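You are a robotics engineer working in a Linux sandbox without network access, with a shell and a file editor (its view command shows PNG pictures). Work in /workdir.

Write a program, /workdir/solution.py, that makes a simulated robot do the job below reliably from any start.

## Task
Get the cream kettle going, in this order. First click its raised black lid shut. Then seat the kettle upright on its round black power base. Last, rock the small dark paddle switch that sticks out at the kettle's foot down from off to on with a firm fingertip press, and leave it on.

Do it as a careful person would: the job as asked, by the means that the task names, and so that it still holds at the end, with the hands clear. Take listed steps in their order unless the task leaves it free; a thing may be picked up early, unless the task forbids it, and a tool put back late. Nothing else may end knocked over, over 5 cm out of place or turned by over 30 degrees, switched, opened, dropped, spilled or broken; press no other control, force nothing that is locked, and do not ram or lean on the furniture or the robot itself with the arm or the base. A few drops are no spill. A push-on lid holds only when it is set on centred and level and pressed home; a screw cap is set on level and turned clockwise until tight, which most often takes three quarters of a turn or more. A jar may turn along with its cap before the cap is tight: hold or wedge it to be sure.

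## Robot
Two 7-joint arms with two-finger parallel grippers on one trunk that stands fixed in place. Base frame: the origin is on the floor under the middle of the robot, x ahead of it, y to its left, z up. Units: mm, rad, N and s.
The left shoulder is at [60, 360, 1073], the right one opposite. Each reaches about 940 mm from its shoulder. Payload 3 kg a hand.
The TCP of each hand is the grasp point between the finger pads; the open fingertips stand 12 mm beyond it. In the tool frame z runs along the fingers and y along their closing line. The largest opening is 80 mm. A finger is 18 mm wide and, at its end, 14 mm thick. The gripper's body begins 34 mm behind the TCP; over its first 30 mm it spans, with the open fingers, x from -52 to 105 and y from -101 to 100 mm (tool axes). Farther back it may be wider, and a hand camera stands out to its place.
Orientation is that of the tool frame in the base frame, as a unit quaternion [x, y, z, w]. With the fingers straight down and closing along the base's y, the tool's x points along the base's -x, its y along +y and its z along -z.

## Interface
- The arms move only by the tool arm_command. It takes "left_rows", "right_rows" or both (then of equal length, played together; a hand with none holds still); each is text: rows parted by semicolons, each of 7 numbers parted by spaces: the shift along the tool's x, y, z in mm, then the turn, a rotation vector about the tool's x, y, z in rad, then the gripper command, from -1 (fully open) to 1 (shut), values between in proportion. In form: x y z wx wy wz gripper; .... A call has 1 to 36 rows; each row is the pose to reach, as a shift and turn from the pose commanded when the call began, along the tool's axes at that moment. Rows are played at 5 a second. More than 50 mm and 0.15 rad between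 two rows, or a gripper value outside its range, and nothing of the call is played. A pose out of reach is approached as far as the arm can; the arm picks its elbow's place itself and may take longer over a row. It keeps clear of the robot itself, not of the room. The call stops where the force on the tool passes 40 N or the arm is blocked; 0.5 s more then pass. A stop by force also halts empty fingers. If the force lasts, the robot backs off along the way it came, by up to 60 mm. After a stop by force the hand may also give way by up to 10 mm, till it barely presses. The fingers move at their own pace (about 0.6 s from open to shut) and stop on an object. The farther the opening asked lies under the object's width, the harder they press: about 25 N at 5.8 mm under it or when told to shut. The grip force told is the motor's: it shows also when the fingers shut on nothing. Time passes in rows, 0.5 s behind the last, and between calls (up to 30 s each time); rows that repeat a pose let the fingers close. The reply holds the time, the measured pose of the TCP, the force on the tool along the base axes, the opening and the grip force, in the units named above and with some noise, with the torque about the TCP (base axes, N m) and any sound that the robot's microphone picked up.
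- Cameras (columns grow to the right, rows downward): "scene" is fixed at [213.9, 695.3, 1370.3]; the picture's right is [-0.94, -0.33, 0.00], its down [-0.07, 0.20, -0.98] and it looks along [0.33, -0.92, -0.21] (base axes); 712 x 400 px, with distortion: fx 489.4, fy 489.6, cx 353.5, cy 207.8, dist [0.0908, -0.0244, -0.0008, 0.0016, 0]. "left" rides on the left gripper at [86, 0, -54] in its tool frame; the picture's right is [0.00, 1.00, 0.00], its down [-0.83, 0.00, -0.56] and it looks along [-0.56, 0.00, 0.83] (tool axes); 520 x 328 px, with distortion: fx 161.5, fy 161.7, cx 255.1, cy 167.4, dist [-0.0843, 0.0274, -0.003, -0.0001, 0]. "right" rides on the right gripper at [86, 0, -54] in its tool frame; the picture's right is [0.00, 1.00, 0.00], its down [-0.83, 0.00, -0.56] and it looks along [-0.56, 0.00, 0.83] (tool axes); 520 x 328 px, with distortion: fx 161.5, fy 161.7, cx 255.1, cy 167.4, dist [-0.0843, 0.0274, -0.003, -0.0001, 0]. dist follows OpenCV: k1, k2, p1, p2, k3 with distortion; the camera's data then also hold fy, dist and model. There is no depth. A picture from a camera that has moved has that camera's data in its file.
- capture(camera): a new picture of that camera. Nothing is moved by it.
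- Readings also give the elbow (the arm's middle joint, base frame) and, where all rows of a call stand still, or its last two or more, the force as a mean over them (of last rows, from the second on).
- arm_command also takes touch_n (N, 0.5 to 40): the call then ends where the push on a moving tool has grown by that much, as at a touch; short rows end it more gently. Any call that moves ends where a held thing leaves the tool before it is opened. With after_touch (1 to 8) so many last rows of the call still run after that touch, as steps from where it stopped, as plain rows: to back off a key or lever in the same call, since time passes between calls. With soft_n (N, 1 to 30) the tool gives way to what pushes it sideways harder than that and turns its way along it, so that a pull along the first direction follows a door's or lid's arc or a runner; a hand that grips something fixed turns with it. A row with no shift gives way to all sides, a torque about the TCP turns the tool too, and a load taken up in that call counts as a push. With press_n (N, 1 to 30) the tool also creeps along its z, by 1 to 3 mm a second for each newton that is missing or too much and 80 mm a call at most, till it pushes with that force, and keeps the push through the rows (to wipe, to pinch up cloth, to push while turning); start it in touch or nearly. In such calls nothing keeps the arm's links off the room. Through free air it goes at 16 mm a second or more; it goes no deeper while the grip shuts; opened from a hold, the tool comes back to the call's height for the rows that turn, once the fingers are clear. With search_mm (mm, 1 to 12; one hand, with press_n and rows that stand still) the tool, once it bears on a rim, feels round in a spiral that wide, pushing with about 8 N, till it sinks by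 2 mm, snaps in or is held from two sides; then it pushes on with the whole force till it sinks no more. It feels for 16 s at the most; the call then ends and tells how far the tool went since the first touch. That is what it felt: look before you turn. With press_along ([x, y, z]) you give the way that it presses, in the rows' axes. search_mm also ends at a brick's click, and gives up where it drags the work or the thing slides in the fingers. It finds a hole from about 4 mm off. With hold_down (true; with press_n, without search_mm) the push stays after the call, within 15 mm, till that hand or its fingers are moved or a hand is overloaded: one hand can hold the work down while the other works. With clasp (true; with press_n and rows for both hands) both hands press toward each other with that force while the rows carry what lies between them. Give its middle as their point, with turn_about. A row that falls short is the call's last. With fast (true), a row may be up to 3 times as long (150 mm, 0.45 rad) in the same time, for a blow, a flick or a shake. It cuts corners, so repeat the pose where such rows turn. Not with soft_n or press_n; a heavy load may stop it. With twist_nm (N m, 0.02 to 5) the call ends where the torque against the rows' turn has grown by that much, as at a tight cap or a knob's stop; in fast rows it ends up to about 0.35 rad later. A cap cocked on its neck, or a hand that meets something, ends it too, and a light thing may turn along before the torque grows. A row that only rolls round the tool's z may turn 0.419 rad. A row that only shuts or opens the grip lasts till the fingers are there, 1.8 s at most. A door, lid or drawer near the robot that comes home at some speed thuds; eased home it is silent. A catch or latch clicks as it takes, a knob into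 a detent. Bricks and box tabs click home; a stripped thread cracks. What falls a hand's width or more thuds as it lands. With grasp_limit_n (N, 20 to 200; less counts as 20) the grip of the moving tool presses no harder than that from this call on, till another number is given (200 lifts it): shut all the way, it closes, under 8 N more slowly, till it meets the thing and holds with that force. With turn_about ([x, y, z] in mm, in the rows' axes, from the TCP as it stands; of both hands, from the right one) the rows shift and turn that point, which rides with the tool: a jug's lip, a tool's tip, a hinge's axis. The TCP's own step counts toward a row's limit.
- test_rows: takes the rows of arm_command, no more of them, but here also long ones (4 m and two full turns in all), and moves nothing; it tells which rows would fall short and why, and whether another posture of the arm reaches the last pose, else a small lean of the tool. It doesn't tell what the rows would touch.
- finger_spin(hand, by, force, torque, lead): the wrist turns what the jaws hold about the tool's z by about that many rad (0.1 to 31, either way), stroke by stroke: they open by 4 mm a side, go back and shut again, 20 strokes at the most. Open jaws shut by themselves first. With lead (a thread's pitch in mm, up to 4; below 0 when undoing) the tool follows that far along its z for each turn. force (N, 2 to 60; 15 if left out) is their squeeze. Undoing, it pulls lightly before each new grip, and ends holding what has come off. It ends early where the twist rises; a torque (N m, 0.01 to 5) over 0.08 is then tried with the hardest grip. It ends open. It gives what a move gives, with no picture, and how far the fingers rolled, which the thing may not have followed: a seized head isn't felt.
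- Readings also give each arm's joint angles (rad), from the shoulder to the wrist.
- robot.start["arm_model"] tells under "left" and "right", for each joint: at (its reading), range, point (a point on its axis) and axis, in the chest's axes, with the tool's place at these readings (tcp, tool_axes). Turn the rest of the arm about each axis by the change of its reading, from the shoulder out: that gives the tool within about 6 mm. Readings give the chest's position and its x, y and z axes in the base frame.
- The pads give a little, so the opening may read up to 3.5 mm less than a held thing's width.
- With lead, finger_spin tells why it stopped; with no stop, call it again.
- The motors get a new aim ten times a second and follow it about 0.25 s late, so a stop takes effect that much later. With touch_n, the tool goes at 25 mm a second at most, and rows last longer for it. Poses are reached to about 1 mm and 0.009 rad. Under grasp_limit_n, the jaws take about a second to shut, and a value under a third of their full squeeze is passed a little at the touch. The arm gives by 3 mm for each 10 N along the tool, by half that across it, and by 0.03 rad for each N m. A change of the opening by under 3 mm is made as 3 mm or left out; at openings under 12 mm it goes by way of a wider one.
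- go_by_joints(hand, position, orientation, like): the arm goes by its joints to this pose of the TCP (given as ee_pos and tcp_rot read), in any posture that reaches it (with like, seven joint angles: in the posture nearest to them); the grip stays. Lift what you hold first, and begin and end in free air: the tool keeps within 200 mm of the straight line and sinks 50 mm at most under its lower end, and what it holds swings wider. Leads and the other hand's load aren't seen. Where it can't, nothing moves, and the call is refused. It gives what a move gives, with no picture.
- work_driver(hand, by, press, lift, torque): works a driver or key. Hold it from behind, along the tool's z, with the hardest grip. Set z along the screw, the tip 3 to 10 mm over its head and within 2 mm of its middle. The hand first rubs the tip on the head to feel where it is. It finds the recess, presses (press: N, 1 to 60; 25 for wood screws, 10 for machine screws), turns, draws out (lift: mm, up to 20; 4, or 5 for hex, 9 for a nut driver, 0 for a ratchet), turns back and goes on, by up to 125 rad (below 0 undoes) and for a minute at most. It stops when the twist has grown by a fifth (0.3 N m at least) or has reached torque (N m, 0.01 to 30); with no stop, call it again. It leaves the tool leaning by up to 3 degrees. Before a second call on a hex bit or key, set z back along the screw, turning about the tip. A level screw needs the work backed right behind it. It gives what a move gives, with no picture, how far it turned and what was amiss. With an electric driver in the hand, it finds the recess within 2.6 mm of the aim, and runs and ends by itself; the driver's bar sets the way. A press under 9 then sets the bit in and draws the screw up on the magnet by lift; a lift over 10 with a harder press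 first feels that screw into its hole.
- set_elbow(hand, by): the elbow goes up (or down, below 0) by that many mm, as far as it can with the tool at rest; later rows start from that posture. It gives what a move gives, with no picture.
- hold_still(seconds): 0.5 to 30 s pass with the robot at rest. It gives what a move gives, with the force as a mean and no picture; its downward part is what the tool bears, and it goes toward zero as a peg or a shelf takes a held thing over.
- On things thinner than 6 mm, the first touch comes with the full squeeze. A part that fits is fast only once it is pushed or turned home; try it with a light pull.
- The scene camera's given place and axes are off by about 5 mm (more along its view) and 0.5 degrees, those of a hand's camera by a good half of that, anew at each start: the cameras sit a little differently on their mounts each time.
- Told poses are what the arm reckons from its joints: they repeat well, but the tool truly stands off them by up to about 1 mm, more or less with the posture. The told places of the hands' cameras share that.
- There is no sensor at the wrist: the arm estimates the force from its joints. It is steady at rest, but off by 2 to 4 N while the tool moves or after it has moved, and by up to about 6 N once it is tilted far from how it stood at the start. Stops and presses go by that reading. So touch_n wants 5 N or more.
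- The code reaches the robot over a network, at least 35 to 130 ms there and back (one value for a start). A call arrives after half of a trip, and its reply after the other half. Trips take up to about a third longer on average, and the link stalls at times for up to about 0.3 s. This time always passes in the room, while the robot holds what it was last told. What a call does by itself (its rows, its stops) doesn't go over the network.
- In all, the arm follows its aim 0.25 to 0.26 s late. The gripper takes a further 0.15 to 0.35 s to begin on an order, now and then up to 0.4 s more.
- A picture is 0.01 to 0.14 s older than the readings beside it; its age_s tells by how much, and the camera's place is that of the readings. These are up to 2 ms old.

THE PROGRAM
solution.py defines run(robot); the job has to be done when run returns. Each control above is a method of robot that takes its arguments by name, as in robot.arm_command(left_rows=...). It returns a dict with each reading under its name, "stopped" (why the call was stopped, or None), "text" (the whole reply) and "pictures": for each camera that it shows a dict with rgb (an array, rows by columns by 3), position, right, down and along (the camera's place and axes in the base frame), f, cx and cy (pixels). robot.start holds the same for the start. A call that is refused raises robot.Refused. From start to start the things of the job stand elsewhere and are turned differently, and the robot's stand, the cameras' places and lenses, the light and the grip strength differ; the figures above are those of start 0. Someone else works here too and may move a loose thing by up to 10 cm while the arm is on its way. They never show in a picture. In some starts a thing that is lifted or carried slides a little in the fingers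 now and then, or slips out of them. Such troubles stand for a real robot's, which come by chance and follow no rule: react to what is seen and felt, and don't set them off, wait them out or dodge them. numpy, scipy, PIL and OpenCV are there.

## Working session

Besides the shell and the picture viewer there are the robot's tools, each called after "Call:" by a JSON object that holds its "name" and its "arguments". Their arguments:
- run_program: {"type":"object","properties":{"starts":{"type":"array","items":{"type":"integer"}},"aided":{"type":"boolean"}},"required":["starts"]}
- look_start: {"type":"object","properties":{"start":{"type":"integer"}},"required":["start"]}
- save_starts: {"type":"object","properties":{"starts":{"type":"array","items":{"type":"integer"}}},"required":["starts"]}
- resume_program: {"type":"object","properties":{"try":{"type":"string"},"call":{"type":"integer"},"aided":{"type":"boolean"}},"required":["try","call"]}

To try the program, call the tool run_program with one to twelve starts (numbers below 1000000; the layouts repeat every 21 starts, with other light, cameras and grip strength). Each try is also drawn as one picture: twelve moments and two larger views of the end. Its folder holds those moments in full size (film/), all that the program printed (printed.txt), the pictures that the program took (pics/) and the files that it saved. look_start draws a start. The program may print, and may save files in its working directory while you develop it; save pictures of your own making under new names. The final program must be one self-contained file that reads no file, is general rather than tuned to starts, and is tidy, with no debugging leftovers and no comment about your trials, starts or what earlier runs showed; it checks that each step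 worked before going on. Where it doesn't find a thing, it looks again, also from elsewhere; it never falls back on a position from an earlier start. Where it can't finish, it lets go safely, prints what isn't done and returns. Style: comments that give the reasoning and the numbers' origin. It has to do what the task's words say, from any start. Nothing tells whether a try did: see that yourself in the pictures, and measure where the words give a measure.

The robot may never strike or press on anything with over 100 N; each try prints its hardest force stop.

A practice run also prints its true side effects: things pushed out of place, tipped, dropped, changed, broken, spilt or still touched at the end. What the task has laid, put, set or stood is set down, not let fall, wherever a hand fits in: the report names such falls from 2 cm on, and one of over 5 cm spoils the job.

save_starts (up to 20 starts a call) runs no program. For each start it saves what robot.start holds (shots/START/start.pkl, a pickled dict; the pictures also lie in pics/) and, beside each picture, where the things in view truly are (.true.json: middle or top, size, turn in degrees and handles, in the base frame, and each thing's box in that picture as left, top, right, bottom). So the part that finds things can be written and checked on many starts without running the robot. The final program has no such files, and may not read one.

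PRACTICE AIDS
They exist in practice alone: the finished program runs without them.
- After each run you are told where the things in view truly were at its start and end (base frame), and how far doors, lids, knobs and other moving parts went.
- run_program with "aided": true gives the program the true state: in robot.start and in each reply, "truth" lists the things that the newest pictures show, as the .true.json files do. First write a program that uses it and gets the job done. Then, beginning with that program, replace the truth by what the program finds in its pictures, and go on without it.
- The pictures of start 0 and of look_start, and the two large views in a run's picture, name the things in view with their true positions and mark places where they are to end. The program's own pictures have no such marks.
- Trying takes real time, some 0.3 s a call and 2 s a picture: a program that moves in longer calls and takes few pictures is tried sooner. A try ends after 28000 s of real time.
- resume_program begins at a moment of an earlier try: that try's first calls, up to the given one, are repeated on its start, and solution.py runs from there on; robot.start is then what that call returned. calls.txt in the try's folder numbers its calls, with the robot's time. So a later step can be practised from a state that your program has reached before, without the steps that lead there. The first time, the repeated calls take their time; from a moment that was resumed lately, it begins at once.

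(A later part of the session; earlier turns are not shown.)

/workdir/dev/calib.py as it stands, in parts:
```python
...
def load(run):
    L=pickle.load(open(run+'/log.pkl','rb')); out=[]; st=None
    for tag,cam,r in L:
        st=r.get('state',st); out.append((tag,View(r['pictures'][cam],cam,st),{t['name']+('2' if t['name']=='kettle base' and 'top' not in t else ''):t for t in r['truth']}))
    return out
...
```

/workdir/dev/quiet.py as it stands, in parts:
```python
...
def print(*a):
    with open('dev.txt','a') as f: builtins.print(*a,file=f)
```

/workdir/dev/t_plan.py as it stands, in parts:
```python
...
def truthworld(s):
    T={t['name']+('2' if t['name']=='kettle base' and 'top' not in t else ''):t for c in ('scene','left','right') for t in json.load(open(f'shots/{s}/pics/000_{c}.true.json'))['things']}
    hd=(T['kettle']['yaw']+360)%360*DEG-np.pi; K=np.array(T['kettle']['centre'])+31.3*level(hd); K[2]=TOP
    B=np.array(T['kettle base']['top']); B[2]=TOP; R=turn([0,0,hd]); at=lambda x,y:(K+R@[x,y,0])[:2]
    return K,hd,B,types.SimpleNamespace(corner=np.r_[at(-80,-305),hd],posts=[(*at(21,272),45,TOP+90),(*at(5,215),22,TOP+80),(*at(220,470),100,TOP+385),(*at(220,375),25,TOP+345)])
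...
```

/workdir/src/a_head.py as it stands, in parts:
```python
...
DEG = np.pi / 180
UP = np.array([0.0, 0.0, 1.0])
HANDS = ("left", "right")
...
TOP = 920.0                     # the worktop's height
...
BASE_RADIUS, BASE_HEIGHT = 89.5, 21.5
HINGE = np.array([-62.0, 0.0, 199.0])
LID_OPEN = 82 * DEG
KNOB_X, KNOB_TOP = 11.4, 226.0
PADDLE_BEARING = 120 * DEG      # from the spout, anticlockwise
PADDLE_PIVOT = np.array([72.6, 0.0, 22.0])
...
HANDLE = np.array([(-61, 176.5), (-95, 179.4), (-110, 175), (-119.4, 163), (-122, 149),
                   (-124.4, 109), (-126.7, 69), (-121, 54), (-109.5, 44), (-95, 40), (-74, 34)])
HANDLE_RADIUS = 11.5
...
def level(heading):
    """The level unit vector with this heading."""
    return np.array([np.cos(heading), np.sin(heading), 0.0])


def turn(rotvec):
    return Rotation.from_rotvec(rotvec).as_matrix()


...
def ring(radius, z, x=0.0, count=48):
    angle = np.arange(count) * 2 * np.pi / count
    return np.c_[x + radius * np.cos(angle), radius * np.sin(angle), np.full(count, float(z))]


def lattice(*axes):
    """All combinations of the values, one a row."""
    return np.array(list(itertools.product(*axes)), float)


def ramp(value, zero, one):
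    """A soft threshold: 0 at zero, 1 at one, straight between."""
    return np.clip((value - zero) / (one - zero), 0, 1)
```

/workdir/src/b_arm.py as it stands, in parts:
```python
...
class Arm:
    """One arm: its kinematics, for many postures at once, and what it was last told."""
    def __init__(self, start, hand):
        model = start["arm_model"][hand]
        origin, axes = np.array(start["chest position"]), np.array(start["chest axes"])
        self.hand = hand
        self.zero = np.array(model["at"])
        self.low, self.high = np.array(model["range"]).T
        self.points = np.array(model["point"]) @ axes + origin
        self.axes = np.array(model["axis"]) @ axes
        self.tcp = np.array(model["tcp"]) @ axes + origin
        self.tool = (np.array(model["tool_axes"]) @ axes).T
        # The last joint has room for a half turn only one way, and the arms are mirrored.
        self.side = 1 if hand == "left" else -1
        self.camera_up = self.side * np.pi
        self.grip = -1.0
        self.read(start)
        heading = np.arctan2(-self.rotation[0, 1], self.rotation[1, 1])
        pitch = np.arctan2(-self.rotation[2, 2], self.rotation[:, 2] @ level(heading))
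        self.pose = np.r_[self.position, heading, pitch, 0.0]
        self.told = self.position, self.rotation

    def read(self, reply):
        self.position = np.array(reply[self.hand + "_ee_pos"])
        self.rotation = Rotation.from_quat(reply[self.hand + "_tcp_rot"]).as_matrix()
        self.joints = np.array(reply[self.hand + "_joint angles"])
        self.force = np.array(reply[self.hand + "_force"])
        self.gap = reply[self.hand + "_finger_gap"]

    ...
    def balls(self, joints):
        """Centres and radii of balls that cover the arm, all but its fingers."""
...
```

View /workdir/m.png

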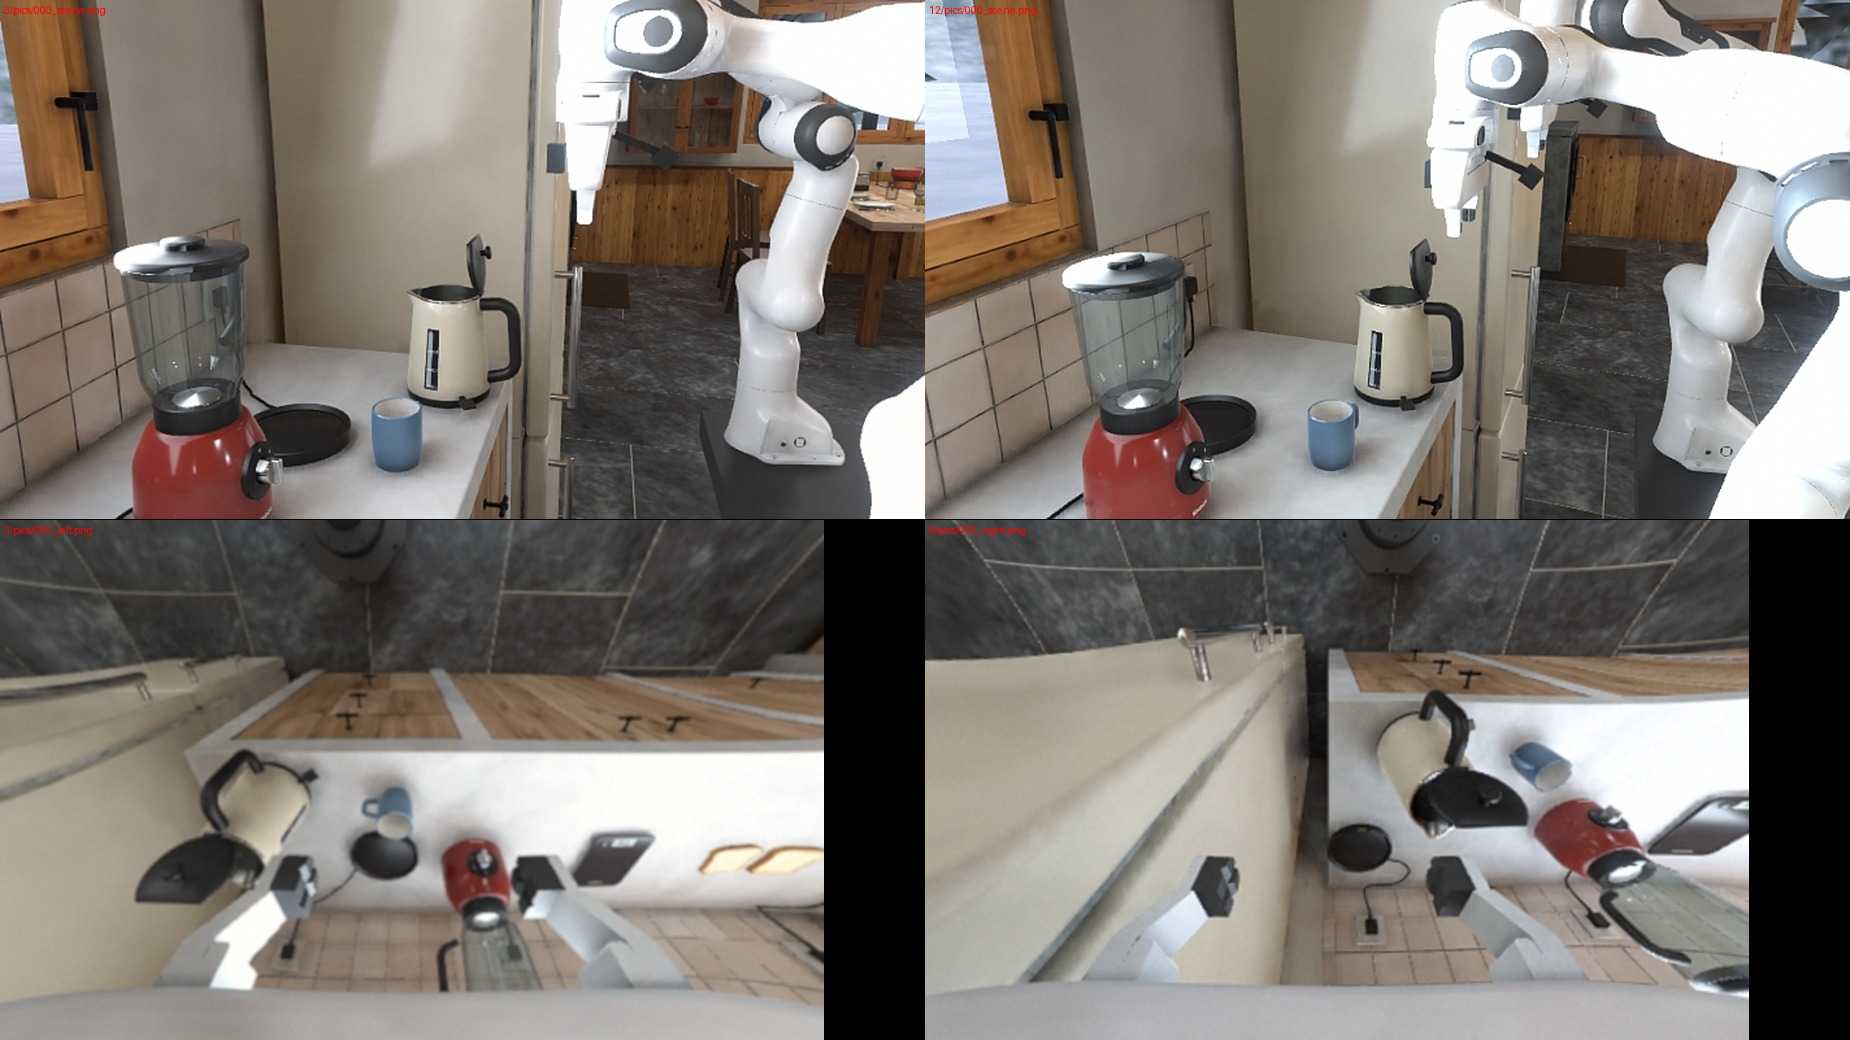

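```bash
cd /workdir && cat > src/c_see.py <<'E'
# ---------------------------------------------------------------- seeing

# The filter's state.  For each camera: its mount's shift (3) and turn (3), and how many
# pixels its edges bleed.  For the kettle: its foot's place, its tilt about x and y, its heading.
CAMERA = {"left": slice(0, 7), "right": slice(7, 14), "scene": slice(14, 21)}
KETTLE, BASE = slice(21, 27), slice(27, 29)
HAND_CAMERA_ERROR = [2, 2, 3.5, 0.005, 0.005, 0.005, 0.3]   # as the robot's data give them
SCENE_CAMERA_ERROR = [4, 4, 8, 0.009, 0.009, 0.009, 0.3]
POSTURE_ERROR = [0.3, 0.3, 0.3, 0.0006, 0.0006, 0.0006, 0.05]   # new with each posture
ON_WORKTOP = [10, 10, 0.2, 0.001, 0.001, 0.15]      # roughly found, but surely standing flat
ANYHOW = [6, 6, 6, 0.05, 0.05, 0.08]                # hanging, or maybe standing on an edge
LIGHT, DARK, MIXED = range(3)


class View:
    """A picture with its camera, its colour maps, and a mask of what is in the way."""

    def __init__(self, camera, picture, arms, state):
        self.camera, self.picture = camera, picture
        self.eye = np.array(picture["position"], float)
        self.axes = np.array([picture["right"], picture["down"], picture["along"]], float)
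        self.mount = state[CAMERA[camera]]
        rgb = np.asarray(picture["rgb"], np.float32)
        self.grey = cv2.GaussianBlur(rgb.mean(2), (0, 0), 0.6)
        self.hidden = np.zeros(self.grey.shape, np.uint8)
        for arm in arms:
            self.hide_arm(arm)
        self.colours = self.colour_maps(cv2.GaussianBlur(rgb, (0, 0), 1.0) + 4)

    def local(self, points):
        """Points of the base frame in the axes of the camera as it truly sits."""
        told = (points - self.eye) @ self.axes.T
        return told + self.mount[:3] + np.cross(self.mount[3:6], told)

    def pixels(self, local):
        """OpenCV's lens model; the radius is capped just beyond the picture's corners."""
        picture = self.picture
        k1, k2, p1, p2, k3 = picture["dist"]
        x, y = (local[..., axis] / np.maximum(local[..., 2], 5) for axis in (0, 1))
        r2 = np.minimum(x * x + y * y, 2 if self.camera == "scene" else 5)
        gain = 1 + r2 * (k1 + r2 * (k2 + r2 * k3))
        u = x * gain + 2 * p1 * x * y + p2 * (r2 + 2 * x * x)
        v = y * gain + 2 * p2 * x * y + p1 * (r2 + 2 * y * y)
        return np.stack([picture["cx"] + picture["f"] * u, picture["cy"] + picture["fy"] * v], -1)

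    def index(self, pixels):
        """The pixels as an array index, and which of them are in the picture and in plain view."""
        height, width = self.grey.shape
        column, row = np.moveaxis(np.rint(np.clip(pixels, 0, [width - 1, height - 1])).astype(int), -1, 0)
        inside = (column > 3) & (column < width - 4) & (row > 3) & (row < height - 4)
        return (row, column), inside & (self.hidden[row, column] == 0)

    def hide(self, points):
        """Masks the hull of these points, with 3 pixels to spare."""
        local = self.local(points)
        if local[:, 2].min() > 20:
            hull = cv2.convexHull(np.clip(self.pixels(local), -2000, 2000).astype(np.int32))
            cv2.fillConvexPoly(self.hidden, hull, 1)
            cv2.polylines(self.hidden, [hull], True, 1, 7)

    def hide_arm(self, arm):
        for side in (1, -1):
            inner = side * (arm.gap / 2 - 2)
            finger = np.r_[lattice((-11, 11), (inner, inner + side * 18), [13]),
                           lattice((-13, 13), (inner, inner + side * 30), [-36])]
            self.hide(arm.position + finger @ arm.rotation.T)
        if arm.hand == self.camera:
            # The gripper's body fills the lowest seventh of its own camera's picture.
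            self.hidden[int(0.845 * len(self.hidden)):] = 1
            return
        centres, radii = arm.balls(arm.joints[None])
        for centre, radius in zip(centres[0], radii):
            self.hide(centre + np.r_[ring(radius, 0, count=12), ring(0.6 * radius, -0.9 * radius, count=8),
                                     ring(0.6 * radius, 0.9 * radius, count=8)] @ self.axes)

    def colour_maps(self, rgb):
        """How much each pixel is of each colour, 0 to 1, whatever the light and the camera's cast.

        White is the worktop: the bright and least yellow of what lies in the arms' reach.
        """
        reach = lattice(np.arange(400, 1000, 10), np.arange(-400, 800, 10), [TOP])
        at, seen = self.index(self.pixels(self.local(reach)))
        samples = rgb[at][seen] if seen.sum() > 50 else rgb.reshape(-1, 3)
        samples = samples[samples.mean(1) > 0.6 * np.percentile(samples.mean(1), 90)]
        blueness = samples[:, 2] / samples[:, 0]
        rgb = rgb / np.median(samples[blueness >= np.median(blueness)], axis=0)
        bright = rgb.mean(2)
        red, green, blue = np.moveaxis(rgb / bright[..., None], 2, 0)
        warm = red - blue
        return {"dark": ramp(bright, 0.5, 0.3) * ramp(np.ptp(rgb, axis=2), 0.2, 0.1),
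                "cream": ramp(warm, 0.06, 0.14) * ramp(warm, 0.6, 0.45) * ramp(bright, 0.3, 0.45),
                "white": ramp(np.abs(warm), 0.12, 0.06) * ramp(bright, 0.4, 0.55),
                "blue": ramp(-warm, 0.15, 0.35) * ramp(bright, 0.12, 0.25),
                "red": ramp(red - 2 * green + blue, 0.35, 0.7)}

    def edges(self, pixels, normals, reach):
        """How far along each normal the picture steps from dark to light, and how clearly (0 to 1)."""
        steps = np.arange(-reach - 1.5, reach + 1.51, 0.5)
        line = pixels[:, None] + steps[:, None] * normals[:, None]
        grey = map_coordinates(self.grey, [line[..., 1], line[..., 0]], order=1, mode="nearest")
        rise, steps = grey[:, 4:] - grey[:, :-4], steps[2:-2]
        # Near steps that start from black count most: shadows and glints start from grey.
        best = (rise * np.exp(-0.5 * (steps / reach) ** 2) / (grey[:, :-4] + 40)).argmax(1)
        rows = np.arange(len(pixels))
        for _ in range(3):
            best = np.clip(best, 1, len(steps) - 2)
            before, peak, after = (rise[rows, best + k] for k in (-1, 0, 1))
            here, best = best, best + (after > peak) - (before > peak)
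        bend = np.minimum(before - 2 * peak + after, -1e-6)
        offset = steps[here] + 0.25 * np.clip((before - after) / bend, -1, 1)
        return offset, ramp(peak / (grey[rows, here] + 25), 0.12, 0.42) * (peak >= np.maximum(before, after))


# A template is a list of patches (colour, points, normals).  A colour with a minus
# must be absent; a point counts if its normal faces the camera or is zero.

def wall(colour, *circles):
    points = np.concatenate([ring(radius, z, count=16) for radius, z in circles])
    return colour, points, points * [1, 1, 0] / np.linalg.norm(points[:, :2], axis=1)[:, None]


def spots(colour, *points):
    points = np.concatenate(points).astype(float)
    return colour, points, np.zeros_like(points)


def handle_line(y):
    return np.c_[HANDLE[1:-1, 0], np.full(len(HANDLE) - 2, y), HANDLE[1:-1, 1]]


KETTLE_LOOKS = [wall("cream", (76, 35), (73, 75), (69, 120), (64, 165)),
                spots("dark", ring(35, 200, count=8), [(0, 0, 200)]),
                spots("dark", handle_line(0), [112 * level(PADDLE_BEARING) + 22 * UP]),
                spots("-dark", handle_line(26), handle_line(-26), ring(125, 0, count=12))]
BASE_LOOKS = [spots("dark", ring(78, 18, count=24), ring(45, 16, count=12), [(0, 0, 16)]),
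              spots("white", ring(112, 10, count=32))]
MUG_LOOKS = [wall("blue", (36, 15), (37, 40), (37, 70)),
             spots("-blue", ring(62, 0, count=16), ring(62, 95, count=16))]
BLENDER_LOOKS = [wall("red", (85, 20), (82, 60), (70, 105)),
                 spots("-red", ring(115, 0, count=16), ring(100, 150, count=16))]
CORNER_LOOKS = [spots("white", lattice([25], range(25, 700, 40), [0])),
                spots("-white", lattice([-35], range(25, 700, 40), [0])),
                spots("white", lattice(range(25, 400, 30), [20], [0])),
                spots("-white", lattice(range(25, 400, 30), [-20], [0]))]


def likeness(views, template, places, z=TOP):
    """How well the template fits at each place (x, y, heading): up to 1 for each view."""
    spin = turn(np.outer(places[:, 2], UP)).transpose(0, 2, 1)
    origin = np.c_[places[:, :2], np.full(len(places), z)][:, None]
    scores = np.ones((len(views), len(places)))
    for colour, points, normals in template:
        points, normals = origin + points @ spin, normals @ spin
        for view, score in zip(views, scores):
            at, seen = view.index(view.pixels(view.local(points)))
            seen &= ((view.eye - points) * normals).sum(-1) >= 0
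            value = view.colours[colour.lstrip("-")][at]
            value = 1 - value if colour.startswith("-") else value
            # A patch that is mostly out of sight tends to a weak 0.2: it proves nothing.
            score *= ((value * seen).sum(1) + 0.2 * 2) / (seen.sum(1) + 2)
    return scores.sum(0)


def search(views, template, places, z=TOP):
    """The best of the places, refined to about 2 mm and 1 degree, and its likeness."""
    turns = np.ptp(places[:, 2]) > 0
    for shift, spin in ((8, 4 * DEG), (4, 2 * DEG), (2, DEG), (0, 0)):
        scores = likeness(views, template, places, z)
        best = places[scores.argmax()]
        near = np.arange(-2, 3)
        places = best + lattice(near * shift, near * shift, near * spin if turns else [0])
    return best, scores.max()


def area(step, headings=(0,), centre=(700, 200), reach=(400, 650)):
    """Places to search; unless told otherwise, all of the worktop that the arms can reach."""
    x, y = (np.arange(c - r, c + r + 1, step) for c, r in zip(centre, reach))
    return lattice(x, y, headings)


def kettle_parts(lid, paddle):
    """The kettle as convex parts: (name, corners, shade, plane between it and the body).

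    A part hides the body if the camera is on the outer side of its plane (point, normal).
    """
    def swung(points, pivot, angle):
        return (points - pivot) @ turn([0, angle, 0]).T + pivot

    above = [0, 0, 194], UP
    parts = [("foot", np.r_[ring(77.8, 0.5), ring(77.8, 15.9)], DARK, ([0, 0, 15.9], -UP)),
             ("body", np.r_[ring(78.7, 15.9), ring(71, 100), ring(62, 194)], LIGHT, (UP, 0 * UP))]
    circle, slope = ring(HANDLE_RADIUS, 0, count=20), np.gradient(HANDLE, axis=0)
    cuts = [[x, 0, z] + circle @ turn([0, np.arctan2(dx, dz), 0]).T for (x, z), (dx, dz) in zip(HANDLE, slope)]
    parts += [("handle", np.r_[a, b], DARK, ([-62, 0, 180], [-1, 0, 0.08])) for a, b in zip(cuts, cuts[1:])]
    spin = turn(PADDLE_BEARING * UP)
    for span, width in (((77, 97), 5.1), ((97, 126.2), 12.5)):
        plate = swung(lattice(span, (-width, width), (19.5, 23)), PADDLE_PIVOT, paddle)
        parts.append(("paddle", plate @ spin.T, DARK, (spin @ [76, 0, 22], spin @ [1, 0, 0.08])))
    # Steel and the water gauge have no sure shade: they only mask what lies next to them.
    spin = turn(64 * DEG * UP)
    gauge = np.r_[lattice([77], (-13, 13), [28]), lattice([66], (-13, 13), [150])]
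    spout = np.r_[lattice([40], (-38, 38), [196]), lattice([78], (-8, 8), [198]), lattice([60], (-8, 8), [170])]
    parts += [("gauge", gauge @ spin.T, MIXED, (spin @ [76, 0, 22], spin @ [1, 0, 0.08])),
              ("spout", spout, MIXED, ([61, 0, 170], [1, 0, 1])),
              ("mouth", np.r_[ring(62, 195), lattice([-68], (-16, 16), (192, 203))], MIXED, above)]
    disc = np.concatenate([ring(r, z, -1.6) for r, z in ((58.6, 197), (58.6, 200.6), (41, 204.3), (18, 207.2))])
    disc[:, 0] = np.minimum(disc[:, 0], 40.3)
    stem = np.r_[ring(5.4, 208, KNOB_X, 12), ring(5.4, 217, KNOB_X, 12)]
    knob = np.concatenate([ring(r, z, KNOB_X, 20) for r, z in ((9, 216), (11.3, 218.5), (11.3, 223), (8, KNOB_TOP))])
    return parts + [("lid", swung(points, HINGE, -lid), DARK, above) for points in (disc, stem, knob)]


BASE_PARTS = [("base", np.r_[ring(89, 0), ring(90, BASE_HEIGHT)], DARK, (UP, 0 * UP))]


def outline(view, things):
    """Points of the things' outlines where dark meets light in this view.

    things are (parts, rotation, place), those behind first.  Gives for each point its
    part's name, its place in the base frame, its pixel, and the normal toward the light.
    """
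    painted, shades, rims = np.zeros(view.grey.shape, np.int32), [LIGHT], []
    for parts, rotation, place in things:
        eye = (view.eye - place) @ rotation
        for name, corners, shade, _ in sorted(parts, key=lambda p: np.sign((eye - p[3][0]) @ p[3][1])):
            corners = corners @ rotation.T + place
            corners = corners[view.local(corners)[:, 2] > 15]
            if len(corners) < 3:
                continue
            local = view.local(corners)
            hull = cv2.convexHull((100 * local[:, :2] / local[:, 2:]).astype(np.float32), returnPoints=False)
            loop = corners[np.r_[hull[:, 0], hull[0]]]
            sides = np.linalg.norm(np.diff(view.pixels(view.local(loop)), axis=0), axis=1)
            run = np.r_[0, np.cumsum(np.minimum(sides, 400))]
            if run[-1] < 6:
                continue
            points = np.stack([np.interp(np.arange(0, run[-1]), run, axis) for axis in loop.T], 1)
            pixels = view.pixels(view.local(points))
            shades.append(shade)
            cv2.fillPoly(painted, [(16 * np.clip(pixels, -2000, 2000)).astype(np.int32)], len(shades) - 1, shift=4)
            outward = np.gradient(pixels, axis=0)[:, ::-1] * [1, -1]
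            outward /= np.linalg.norm(outward, axis=1)[:, None] + 1e-9
            if shade != MIXED:
                rims.append((name, len(shades) - 1, points[1::3], pixels[1::3], outward[1::3]))
    shades, found = np.array(shades), [([], np.zeros((0, 3)), np.zeros((0, 2)), np.zeros((0, 2)))]
    for name, part, points, pixels, outward in rims:
        deep, inner, outer, far = (painted[view.index(pixels + k * outward)[0]] for k in (-1.5, -0.8, 1.5, 2.5))
        shade = shades[part]
        keep = (view.index(pixels)[1] & (inner == part) & (outer < part) & (shades[deep] == shade)
                & (shades[outer] == 1 - shade) & (shades[far] == 1 - shade))
        found.append(([name] * keep.sum(), points[keep], pixels[keep], outward[keep] * (1 if shade == DARK else -1)))
    return [np.concatenate(column) for column in zip(*found)]


class World:
    """What is known of the room: the filter's state and spread, and the things to keep off."""

    def __init__(self):
        self.state = np.zeros(BASE.stop)
        self.spread = np.diag(np.r_[HAND_CAMERA_ERROR, HAND_CAMERA_ERROR, SCENE_CAMERA_ERROR,
                                    ON_WORKTOP, ON_WORKTOP[:2]] ** 2.0)
        self.lid, self.paddle = LID_OPEN, 0.0
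        self.corner, self.posts = None, []

    @property
    def foot(self):
        return self.state[KETTLE][:3].copy()

    @property
    def heading(self):
        return self.state[KETTLE][5]

    @property
    def tilt(self):
        return np.hypot(*self.state[KETTLE][3:5])

    @property
    def base(self):
        return np.r_[self.state[BASE], TOP]

    def place(self, thing, value, error):
        """Forgets where the thing was, and takes it to be here, give or take the error."""
        self.state[thing] = value
        self.spread[thing], self.spread[:, thing] = 0, 0
        self.spread[thing, thing] = np.diag(np.square(error))

    def things(self, state):
        x, y, z, tilt_x, tilt_y, heading = state[KETTLE]
        return [(BASE_PARTS, np.eye(3), np.r_[state[BASE], TOP]),
                (kettle_parts(self.lid, self.paddle), turn([tilt_x, tilt_y, 0]) @ turn(heading * UP),
                 np.array([x, y, z]))]

    def compare(self, views, state, reach):
        """Sets the outlines for this state against the pictures' edges.

        Gives each outline point's part, the edge's offset from it in pixels, the edge's
        clearness, and how the point's pixel moves toward the edge with the state.
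        """
        things, rows = self.things(state), []
        for view in views:
            view.mount = state[CAMERA[view.camera]]
            names, points, pixels, normals = outline(view, things)
            offset, clear = view.edges(pixels, normals, reach)
            local = view.local(points)
            pull = np.stack([((view.pixels(local + 0.01 * axis) - pixels) * normals).sum(1) / 0.01
                             for axis in np.eye(3)], 1)
            slopes = np.zeros((len(points), len(state)))
            slopes[:, CAMERA[view.camera]] = np.c_[pull, np.cross(local, pull), np.ones(len(points))]
            pull, on_base = pull @ view.axes, (names == "base")[:, None]
            slopes[:, KETTLE] = np.c_[pull, np.cross(points - state[KETTLE][:3], pull)] * ~on_base
            slopes[:, BASE] = pull[:, :2] * on_base
            rows.append((names, offset - view.mount[6], clear, slopes))
        return [np.concatenate(column) for column in zip(*rows)]

    def fit(self, views):
        """Fits the state to the views, allowing that either thing was nudged.

        Gives the new state and spread, and for the kettle and the base how many
        outline points are in view and what share of them lie on an edge.
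        """
        nudges = [np.zeros(len(self.state)), np.zeros(len(self.state))]
        nudges[0][KETTLE], nudges[1][BASE] = ON_WORKTOP, ON_WORKTOP[:2]
        prior = self.spread + np.diag(np.r_[POSTURE_ERROR, POSTURE_ERROR, np.zeros(15)] ** 2)

        def solve(*allowed):
            trust = np.linalg.inv(prior + np.diag(sum(allowed, np.zeros(len(state))) ** 2))
            spread = np.linalg.inv(trust + slopes.T @ (slopes * weight[:, None]))
            step = spread @ (slopes.T @ (weight * offset) + trust @ (self.state - state))
            change = state + step - self.state
            return state + step, spread, change @ trust @ change + weight @ (offset - slopes @ step) ** 2

        state = self.state.copy()
        for reach in (8, 6, 5, 4, 3, 2, 2):
            names, offset, clear, slopes = self.compare(views, state, reach)
            # Edges are good to 0.2 pixels, but neighbours err alike: each counts as good to 1.
            weight = clear / (1 + (4 * offset / reach) ** 2)
            loose, _, loose_cost = solve(*nudges)
            if reach > 2:
                state = loose
        # A thing has moved if holding it in place costs more than 3.5 standard deviations.
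        moved = [nudge for nudge, other in zip(nudges, nudges[::-1]) if solve(other)[2] - loose_cost > 12]
        on_edge = (np.abs(offset - slopes @ (loose - state)) < 0.8) & (clear > 0.3)
        seen = [(chosen.sum(), on_edge[chosen].sum() / max(chosen.sum(), 1))
                for chosen in (names != "base", names == "base")]
        return (*solve(*moved)[:2], seen)


E
cat > dev/t_find.py <<'E'
import sys,pickle,json,time,types
A=sys.argv[1:]; __name__='x'; exec(open('dev/t_plan.py').read()); exec(open('src/c_see.py').read())
for s in map(int,A):
    st=pickle.load(open(f'shots/{s}/start.pkl','rb')); arms=[Arm(st,h) for h in HANDS]; K,hd,B,tw=truthworld(s); t0=time.time()
    w=World(); V=[View(c,p,arms,w.state) for c,p in st['pictures'].items()]; R=turn([0,0,-hd])[:2,:2]
    k,_=search(V,KETTLE_LOOKS[:2],area(20)); k,sk=search(V,KETTLE_LOOKS,area(12,np.arange(-180,180,10)*DEG,k[:2],(36,36)))
    w.place(KETTLE,[*k[:2],TOP,0,0,k[2]],ON_WORKTOP)
    keep=[v.hidden.copy() for v in V]
    for v in V:
        parts,rot,pl=w.things(w.state)[1]
        for n in (('foot','body'),('lid','mouth'),('handle',)): v.hide(np.concatenate([p[1] for p in parts if p[0] in n])@rot.T+pl)
    b,sb=search(V,BASE_LOOKS,area(20)); m,sm=search(V,MUG_LOOKS,area(20)); bl,sl=search(V,BLENDER_LOOKS,area(30,centre=(600,400),reach=(500,800)))
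    c,sc=search(V,CORNER_LOOKS,area(25,np.arange(-60,61,7.5)*DEG,k[:2],(350,400)))
    for v,h in zip(V,keep): v.hidden=h
    w.place(BASE,b[:2],ON_WORKTOP[:2]); t1=time.time()
    x,P,seen=w.fit(V)
    f=lambda p:'(%4.0f %4.0f)'%tuple(R@(p[:2]-K[:2]))
    print('%2d K %s %3.0f %.2f B (%3.0f %3.0f) %.2f mug %s %.2f bl %s %.2f c %s %3.0f %.2f'%(s,f(k),(k[2]-hd)/DEG,sk,*(b[:2]-B[:2]),sb,f(m),sm,f(bl),sl,f(c),(c[2]-hd)/DEG,sc),
      '| K (%4.1f %4.1f %4.1f) B (%4.1f %4.1f)'%(*(x[KETTLE][:2]-K[:2]),(x[26]-hd)/DEG,*(x[BASE]-B[:2])),'%d %.2f %d %.2f'%(*seen[0],*seen[1]),'%.1f %.1f'%(t1-t0,time.time()-t1))
E
export OMP_NUM_THREADS=1; (python3 dev/t_find.py $(seq 0 19) > /tmp/a.txt 2>&1 &  python3 dev/t_find.py $(seq 20 39) > /tmp/b.txt 2>&1; wait); cat /tmp/a.txt /tmp/b.txt
```

```text
 0 K (  -4   -6)   2 1.03 B ( -7   0) 1.69 mug (  30  270) 1.32 bl ( 252  494) 0.93 c (-137 -171)  -2 0.97 | K (-0.4 -1.9 -0.2) B ( 0.2 -3.0) 343 0.93 129 0.88 2.6 0.9
 1 K (  -4   -6)  -4 1.21 B (  3  -5) 2.42 mug (  28  270) 0.97 bl ( 308  514) 0.95 c (-129 -185)   0 1.01 | K ( 1.6 -1.3 -0.2) B ( 1.7 -1.5) 343 0.94 135 0.96 2.3 0.8
 2 K (  -4   -6)  -2 1.08 B ( -5 -10) 1.60 mug (  24  274) 1.46 bl ( 260  498) 1.29 c (-131 -165)  -1 0.92 | K ( 1.8 -1.0 -0.2) B ( 2.8 -1.8) 320 0.90 117 0.99 2.3 0.7
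 3 K (  -2   -4)  -5 0.87 B ( -4   9) 1.90 mug (  30  262) 1.51 bl ( 242  506) 1.49 c (-135 -157)  -2 0.89 | K (-0.9  2.0 -0.1) B (-1.1  2.2) 310 0.91 130 0.76 2.1 0.7
 4 K (   2   -6)  -2 1.01 B (  0  -2) 2.34 mug (  24  256) 1.08 bl ( 246  500) 1.04 c (-125 -181)   0 1.16 | K ( 0.0 -0.3 -0.0) B (-0.8 -0.1) 333 0.93 148 0.96 2.4 0.8
 5 K (  -4    4)  -2 0.93 B (-11  13) 1.73 mug (  30  266) 1.49 bl ( 280  480) 1.33 c (-133 -165)  -1 0.90 | K (-0.3  1.7  0.1) B ( 0.0  0.8) 318 0.92 108 0.94 2.5 0.7
 6 K (   5    0)   1 0.66 B (-20  -8) 1.08 mug (  25  269) 1.39 bl ( 201  492) 1.04 c (-123 -187)   0 0.77 | K (-1.5  0.6 -0.1) B (-2.7  0.5) 368 0.86 135 0.73 2.5 0.8
 7 K (  -4    0)  -3 0.93 B ( -4   4) 2.17 mug (  28  262) 1.50 bl ( 284  484) 1.32 c (-125 -163)  -1 0.90 | K ( 0.5  1.4 -0.2) B ( 1.4  0.7) 305 0.93 111 0.98 2.2 0.5
 8 K (  -4  -10)  -8 0.80 B (-16  -5) 1.24 mug (  30  244) 1.13 bl ( 316  514) 1.40 c (-133 -161)  -3 0.82 | K (-0.2 -2.8 -0.4) B (-0.5 -5.1) 312 0.91 116 0.98 2.0 0.8
 9 K (  -4   -4)  -3 0.99 B (-22  20) 1.39 mug (  26  278) 1.03 bl ( 258  456) 0.88 c (-133 -175)  -2 0.70 | K (-1.4  3.4  0.4) B (-1.4  3.5) 369 0.83 125 0.97 2.1 0.6
10 K (  -6    6)   5 1.03 B ( -7   2) 1.61 mug (  28  256) 1.28 bl ( 268  450) 1.18 c ( -94   -2)   3 1.00 | K (-2.0 -2.6 -0.3) B (-2.7 -3.2) 343 0.93 116 0.87 1.8 0.4
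11 K ( -10   -6)  -3 0.99 B (  3   1) 1.66 mug (  24  268) 1.20 bl ( 304  516) 0.97 c (-137 -167)  -3 0.97 | K (-0.8 -0.9 -0.3) B ( 0.1 -1.2) 349 0.89 140 0.98 1.8 0.5
12 K ( -10   -4)  -3 0.97 B ( -6   1) 1.83 mug (  22  262) 1.48 bl ( 256  488) 1.51 c (-137 -158)  -1 0.91 | K (-1.1  1.0 -0.1) B (-1.2 -0.5) 330 0.94 128 0.77 2.0 0.7
13 K (  -8   -2)   0 1.04 B ( -1  -4) 1.75 mug (  22  262) 1.11 bl ( 312  514) 1.07 c (-133 -177)   0 1.01 | K (-0.4 -1.7 -0.3) B (-0.7 -1.8) 319 0.93 119 0.95 2.4 0.7
14 K (  -8   -4)  -2 1.12 B ( -5 -10) 2.53 mug (  24  266) 1.04 bl ( 270  474) 1.08 c (-129 -173)   0 0.98 | K (-0.2 -3.5 -0.6) B ( 0.1 -4.0) 363 0.92 128 0.98 2.4 0.7
15 K (  -4   -4)   2 1.14 B (  2 -12) 2.19 mug (  22  260) 1.45 bl ( 226  496) 1.48 c (-135 -175)  -2 1.17 | K ( 0.9 -4.1 -0.1) B ( 1.2 -4.2) 280 0.93 109 0.97 2.4 0.7
16 K (   2    4)  -1 0.89 B ( -3  -8) 2.27 mug (  30  274) 0.95 bl ( 240  516) 1.00 c (-115 -187)   0 1.01 | K ( 3.9  0.8 -0.4) B ( 3.8  0.5) 431 0.89 143 0.97 2.3 0.8
17 K (  -0   -2)   1 0.80 B (-16  39) 1.37 mug (  18  278) 1.45 bl ( 242  506) 1.47 c (-139 -173)  -3 0.87 | K ( 1.1  2.4  0.0) B (-0.1  3.7) 276 0.92 103 0.94 2.5 0.8
18 K (  -0    0)  -2 0.85 B ( -1  -2) 1.83 mug (  28  262) 1.43 bl ( 272  492) 1.27 c (-127 -167)   0 1.13 | K ( 1.5 -1.1 -0.2) B ( 1.7 -1.6) 301 0.91 118 0.70 2.4 0.7
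19 K (  -8    4)   2 1.04 B ( -3   1) 1.92 mug (  28  262) 1.47 bl ( 236  490) 1.41 c (-139 -169)  -2 1.02 | K (-2.0  0.2 -0.0) B (-2.1 -0.5) 289 0.94 105 0.97 2.1 0.7
20 K (  -6   -6)  -3 0.94 B ( -6   4) 2.41 mug (  24  262) 1.48 bl ( 254  492) 1.36 c ( -54 -199)   7 0.77 | K (-2.1 -1.1 -0.2) B (-2.0 -1.6) 293 0.94 124 0.99 2.8 1.0
21 K (  -0   -4)  -1 0.90 B (-11  10) 1.41 mug (  26  266) 1.31 bl ( 316  522) 1.02 c (-100  -12)   2 0.99 | K (-2.4  0.8 -0.4) B (-2.6 -0.2) 374 0.91 139 0.89 2.4 0.7
22 K (  -2   -2)  -3 0.91 B (  1  -1) 2.28 mug (  28  276) 1.27 bl ( 262  466) 1.02 c (-125 -177)   0 1.08 | K ( 2.0  0.0 -0.2) B ( 2.5 -0.8) 378 0.89 131 0.95 2.1 0.7
23 K (  -4   -8)  -5 1.01 B ( -7 -10) 1.44 mug (  30  268) 1.28 bl ( 230  510) 1.31 c (-112 -183)   1 0.96 | K ( 4.1 -2.0 -0.6) B ( 4.5 -4.3) 298 0.82 118 0.76 2.3 0.8
24 K (  -8   -6)  -3 1.12 B ( -6  -3) 1.86 mug (  24  268) 1.45 bl ( 240  494) 1.33 c ( -92  303)   3 0.92 | K (-2.9 -1.7 -0.3) B (-2.5 -1.9) 248 0.87 112 0.77 2.2 0.6
25 K (  -4   -2)  -3 0.97 B ( -6   0) 1.95 mug (  28  256) 1.41 bl ( 238  482) 1.25 c (-128 -161)  -2 1.33 | K (-0.2 -1.4 -0.5) B ( 0.7 -2.4) 291 0.90 119 0.85 2.0 0.4
26 K ( -10   -6)  -2 0.96 B (-23   5) 1.50 mug (  24  276) 1.21 bl ( 330  520) 1.14 c (-135 -171)  -1 0.85 | K (-1.3 -2.2 -0.3) B (-0.8 -3.3) 413 0.91 143 0.91 1.8 0.4
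27 K (   5    3)  -1 0.44 B (-14   6) 1.19 mug (  28  266) 1.62 bl ( 274  498) 1.01 c ( -82 -176)   4 0.69 | K ( 0.0  3.2 -0.2) B (-0.3  2.5) 358 0.94 90 0.84 2.2 0.7
28 K (  -8  -10)  -4 1.01 B ( -6  -4) 2.04 mug (  18  262) 1.23 bl ( 276  498) 1.29 c (-125 -175)   0 0.99 | K ( 0.1  1.3 -0.2) B (-0.3  1.5) 316 0.93 117 0.99 2.2 0.8
29 K (   2   -8)  -4 0.87 B ( -8  -1) 1.51 mug (  32  268) 0.90 bl ( 304  520) 0.96 c (-122 -183)  -2 1.08 | K (-0.2  0.1 -0.2) B (-0.3 -0.1) 402 0.85 145 0.97 2.1 0.6
30 K ( -12    0)  -1 0.91 B (-42 954) 1.31 mug (  16  284) 1.17 bl ( 228  480) 1.03 c (-129 -171)   1 0.85 | K (-2.7  2.8  0.2) B (-47.5 961.4) 331 0.92 80 0.31 2.0 0.6
31 K (  -4   -8)  -1 0.89 B (  1  10) 1.71 mug (  24  282) 0.99 bl ( 254  502) 1.02 c ( -86    1)   4 0.77 | K ( 0.8 -0.6  0.0) B ( 0.8 -0.1) 336 0.87 125 0.90 1.8 0.6
32 K (  -2   -2)  -1 1.14 B (  5 -11) 1.90 mug (  28  278) 0.99 bl ( 258  490) 0.86 c (-104 -195)   2 0.90 | K ( 1.5 -0.1 -0.1) B ( 1.5  0.3) 364 0.89 136 0.99 2.1 0.6
33 K ( -10    0)  -1 0.89 B ( -6   3) 1.86 mug (  24  260) 1.20 bl ( 278  482) 1.28 c (-126 -175)   0 0.89 | K (-1.7  1.2  0.1) B (-2.1  1.5) 366 0.88 121 0.79 2.1 0.8
34 K (  -2    2)   1 0.92 B (  3   6) 1.60 mug (  34  264) 1.54 bl ( 266  506) 1.47 c (-131 -171)   0 0.79 | K ( 3.1 -3.2 -0.5) B ( 4.4 -3.9) 287 0.94 111 0.93 2.3 0.7
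35 K (  -8  -20)  -7 0.97 B (  3   0) 2.28 mug (  26  270) 1.58 bl ( 242  494) 1.39 c (-139 -162)  -1 1.01 | K (-1.7 -2.3 -0.1) B (-0.1 -3.4) 322 0.92 105 0.96 1.8 0.5
36 K (   4   -6)  -5 1.02 B (  2  -8) 1.87 mug (  28  266) 1.14 bl ( 314  510) 1.09 c (-129 -167)  -2 1.03 | K ( 1.4 -1.3 -0.3) B ( 2.5 -2.5) 410 0.88 150 0.99 1.8 0.6
37 K (  -8   12)   1 1.00 B ( -5   6) 2.45 mug (  24  276) 1.19 bl ( 260  484) 1.03 c (-129 -169)   0 1.05 | K (-2.2  2.1 -0.3) B (-2.8  1.0) 360 0.92 162 0.99 2.0 0.8
38 K (  -8   -8)  -2 1.17 B ( -2 -13) 2.05 mug (  18  272) 1.29 bl ( 298  510) 1.36 c (-131 -175)   0 1.16 | K (-0.2 -4.0  0.1) B (-0.7 -4.1) 275 0.94 106 0.94 2.5 0.8
39 K (  -4   -8)  -6 1.08 B (  3  -8) 2.27 mug (  24  268) 1.30 bl ( 312  514) 1.09 c (-133 -159)  -2 1.07 | K (-1.1 -0.9 -0.2) B (-1.0 -1.1) 343 0.92 126 0.92 2.5 0.6
```

```bash
cd /workdir && cat > dev/t_hull.py <<'E'
import sys,pickle,json,time,types
A=sys.argv[1:]; __name__='x'; exec(open('dev/t_plan.py').read()); exec(open('src/c_see.py').read())
xs=np.arange(-300,560,4.); ys=np.arange(-400,640,4.); zs=[0,30,60,85,110,140,200,270,330,375]
G=np.stack(np.meshgrid(xs,ys,indexing='ij'),-1); acc=np.zeros((len(zs),)+G.shape[:2]+(6,))
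for s in range(40):
    st=pickle.load(open(f'shots/{s}/start.pkl','rb')); arms=[Arm(st,h) for h in HANDS]; K,hd,B,tw=truthworld(s)
    w=World(); V=[View(c,p,arms,w.state) for c,p in st['pictures'].items()]
    w.place(KETTLE,[*K,0,0,hd],[.3,.3,.2,.001,.001,.005]); w.place(BASE,B[:2],[.3,.3]); x,P,seen=w.fit(V)
    for v in V:
        v.mount=x[CAMERA[v.camera]]; rgb=v.picture['rgb']/np.percentile(v.picture['rgb'],90)*200
        for i,z in enumerate(zs):
            X=K+np.dstack([G,np.full(G.shape[:2],z)])@turn([0,0,hd]).T; L=v.local(X); at,ok=v.index(v.pixels(L)); ok&=L[...,2]>30
            acc[i]+=ok[...,None]*np.dstack([rgb[at],v.colours['red'][at],v.colours['blue'][at],ok*1.])
acc=acc[...,:5]/np.maximum(acc[...,5:],1); pickle.dump((xs,ys,zs,acc),open('/tmp/hull.pkl','wb'))
T=[]
for i,z in enumerate(zs):
    im=np.clip(acc[i,...,:3]*1.15,0,255).astype(np.uint8); im=cv2.resize(im,None,fx=1.5,fy=1.5)[::-1,::-1].copy()
    for x in range(-200,501,100): r=int((xs[-1]-x)/4*1.5); im[r,::4]=(0,255,0); cv2.putText(im,str(x),(0,r),0,.3,(0,255,0))
    for y in range(-300,601,100): c=int((ys[-1]-y)/4*1.5); im[::4,c]=(0,255,0); cv2.putText(im,str(y),(c,10),0,.3,(0,255,0))
    cv2.putText(im,'z%d'%z,(20,30),0,.6,(255,255,0)); T.append(im)
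    for k,n in ((3,'red'),(4,'blue')):
        m=acc[i,...,k]; 
        if m.max()>.5:
            p=G[m>.8*m.max()]; print(z,n,'max %.2f'%m.max(),p.min(0),p.max(0),p.mean(0))
cv2.imwrite('m.png',np.vstack([np.hstack(T[:5]),np.hstack(T[5:])])[...,::-1])
E
export OMP_NUM_THREADS=1; python3 dev/t_hull.py
```

```text
0 red max 1.00 [164. 416.] [420. 636.] [294.8  527.78]
0 blue max 0.90 [  0. 244.] [ 36. 296.] [ 19.93 271.08]
30 red max 1.00 [140. 404.] [384. 604.] [258.42 496.9 ]
30 blue max 0.90 [-12. 240.] [ 24. 296.] [  6.35 264.81]
60 red max 1.00 [124. 400.] [300. 564.] [230.21 464.8 ]
60 blue max 0.92 [-12. 240.] [  4. 280.] [ -5.22 260.44]
85 red max 1.00 [160. 396.] [304. 556.] [222.39 461.56]
85 blue max 0.61 [-24. 232.] [  0. 260.] [-14.62 244.92]
110 red max 1.00 [152. 392.] [236. 536.] [195.33 453.72]
140 red max 0.99 [140. 416.] [192. 492.] [164.63 456.34]
200 red max 0.52 [ 68. 356.] [ 96. 388.] [ 83.82 371.2 ]
```

View /workdir/m.png

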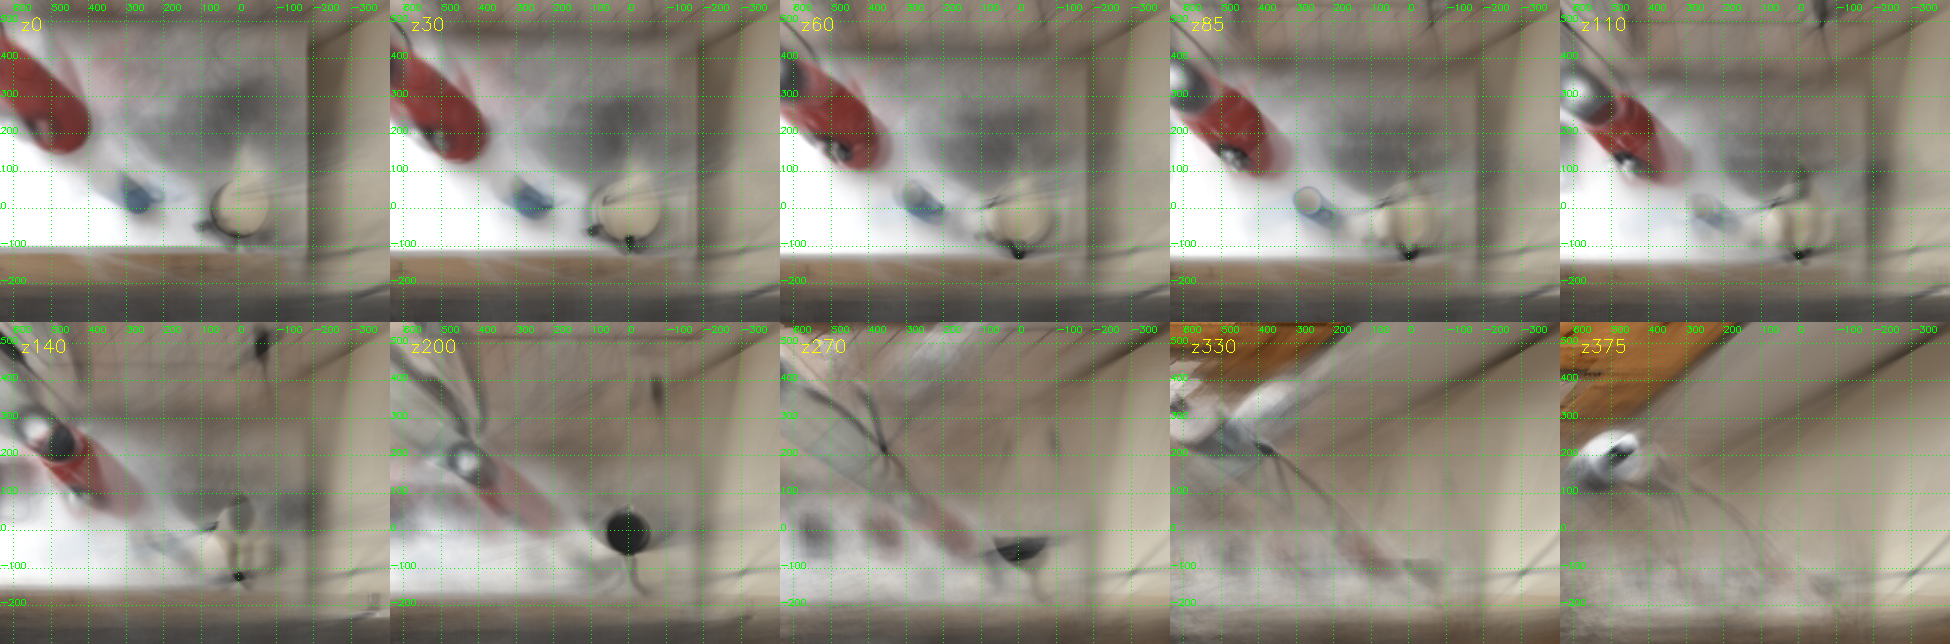

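```bash
cd /workdir && cat > dev/t_over.py <<'E'
import sys,pickle,json,time,types
A=sys.argv[1:]; __name__='x'; exec(open('dev/t_plan.py').read()); exec(open('src/c_see.py').read())
c=np.array([216,470,0.]); m=np.array([21,272,0.])
line=lambda a,b:np.linspace(a,b,80)
P=[c+ring(r,z,count=90) for r,z in ((84,0),(86,50),(78,100),(54,138),(52,165),(68,230),(74,365))]+[c+line([0,-118,215],[0,-118,330]),c+line([-112,0,65],[-112,0,95])]
P+=[m+ring(r,z,count=60) for r,z in ((33,0),(38,88))]+[line([-3,205,25],[-3,205,75])]
P+=[line([-95,-185,0],[500,-185,0]),line([-95,-185,0],[-95,700,0]),line([-170,-305,-300],[-170,-305,600]),line([-170,-305,0],[500,-305,0]),line([-220,-345,-200],[-220,-345,230])]
P=np.concatenate(P); T=[]
for s,cams in ((12,('scene','left')),(9,('right',)),(19,('scene','right')),(6,('left',))):
    st=pickle.load(open(f'shots/{s}/start.pkl','rb')); arms=[Arm(st,h) for h in HANDS]; K,hd,B,tw=truthworld(s)
    w=World(); V=[View(c,p,arms,w.state) for c,p in st['pictures'].items()]
    w.place(KETTLE,[*K,0,0,hd],[.3,.3,.2,.001,.001,.005]); w.place(BASE,B[:2],[.3,.3]); x,_,seen=w.fit(V)
    for v in V:
        if v.camera not in cams: continue
        v.mount=x[CAMERA[v.camera]]; S=900/v.grey.shape[1]; im=cv2.resize(v.picture['rgb'],None,fx=S,fy=S,interpolation=cv2.INTER_CUBIC)
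        L=v.local(K+P@turn([0,0,hd]).T)
        for q in v.pixels(L[L[:,2]>30]): cv2.circle(im,tuple(((q+.5)*S-.5).round().astype(int)),1,(0,255,0),-1)
        T.append(im[:505])
cv2.imwrite('m.png',np.vstack([np.hstack(T[i:i+2]) for i in (0,2,4)])[...,::-1])
E
export OMP_NUM_THREADS=1; python3 dev/t_over.py
```

```text
(no output)
```

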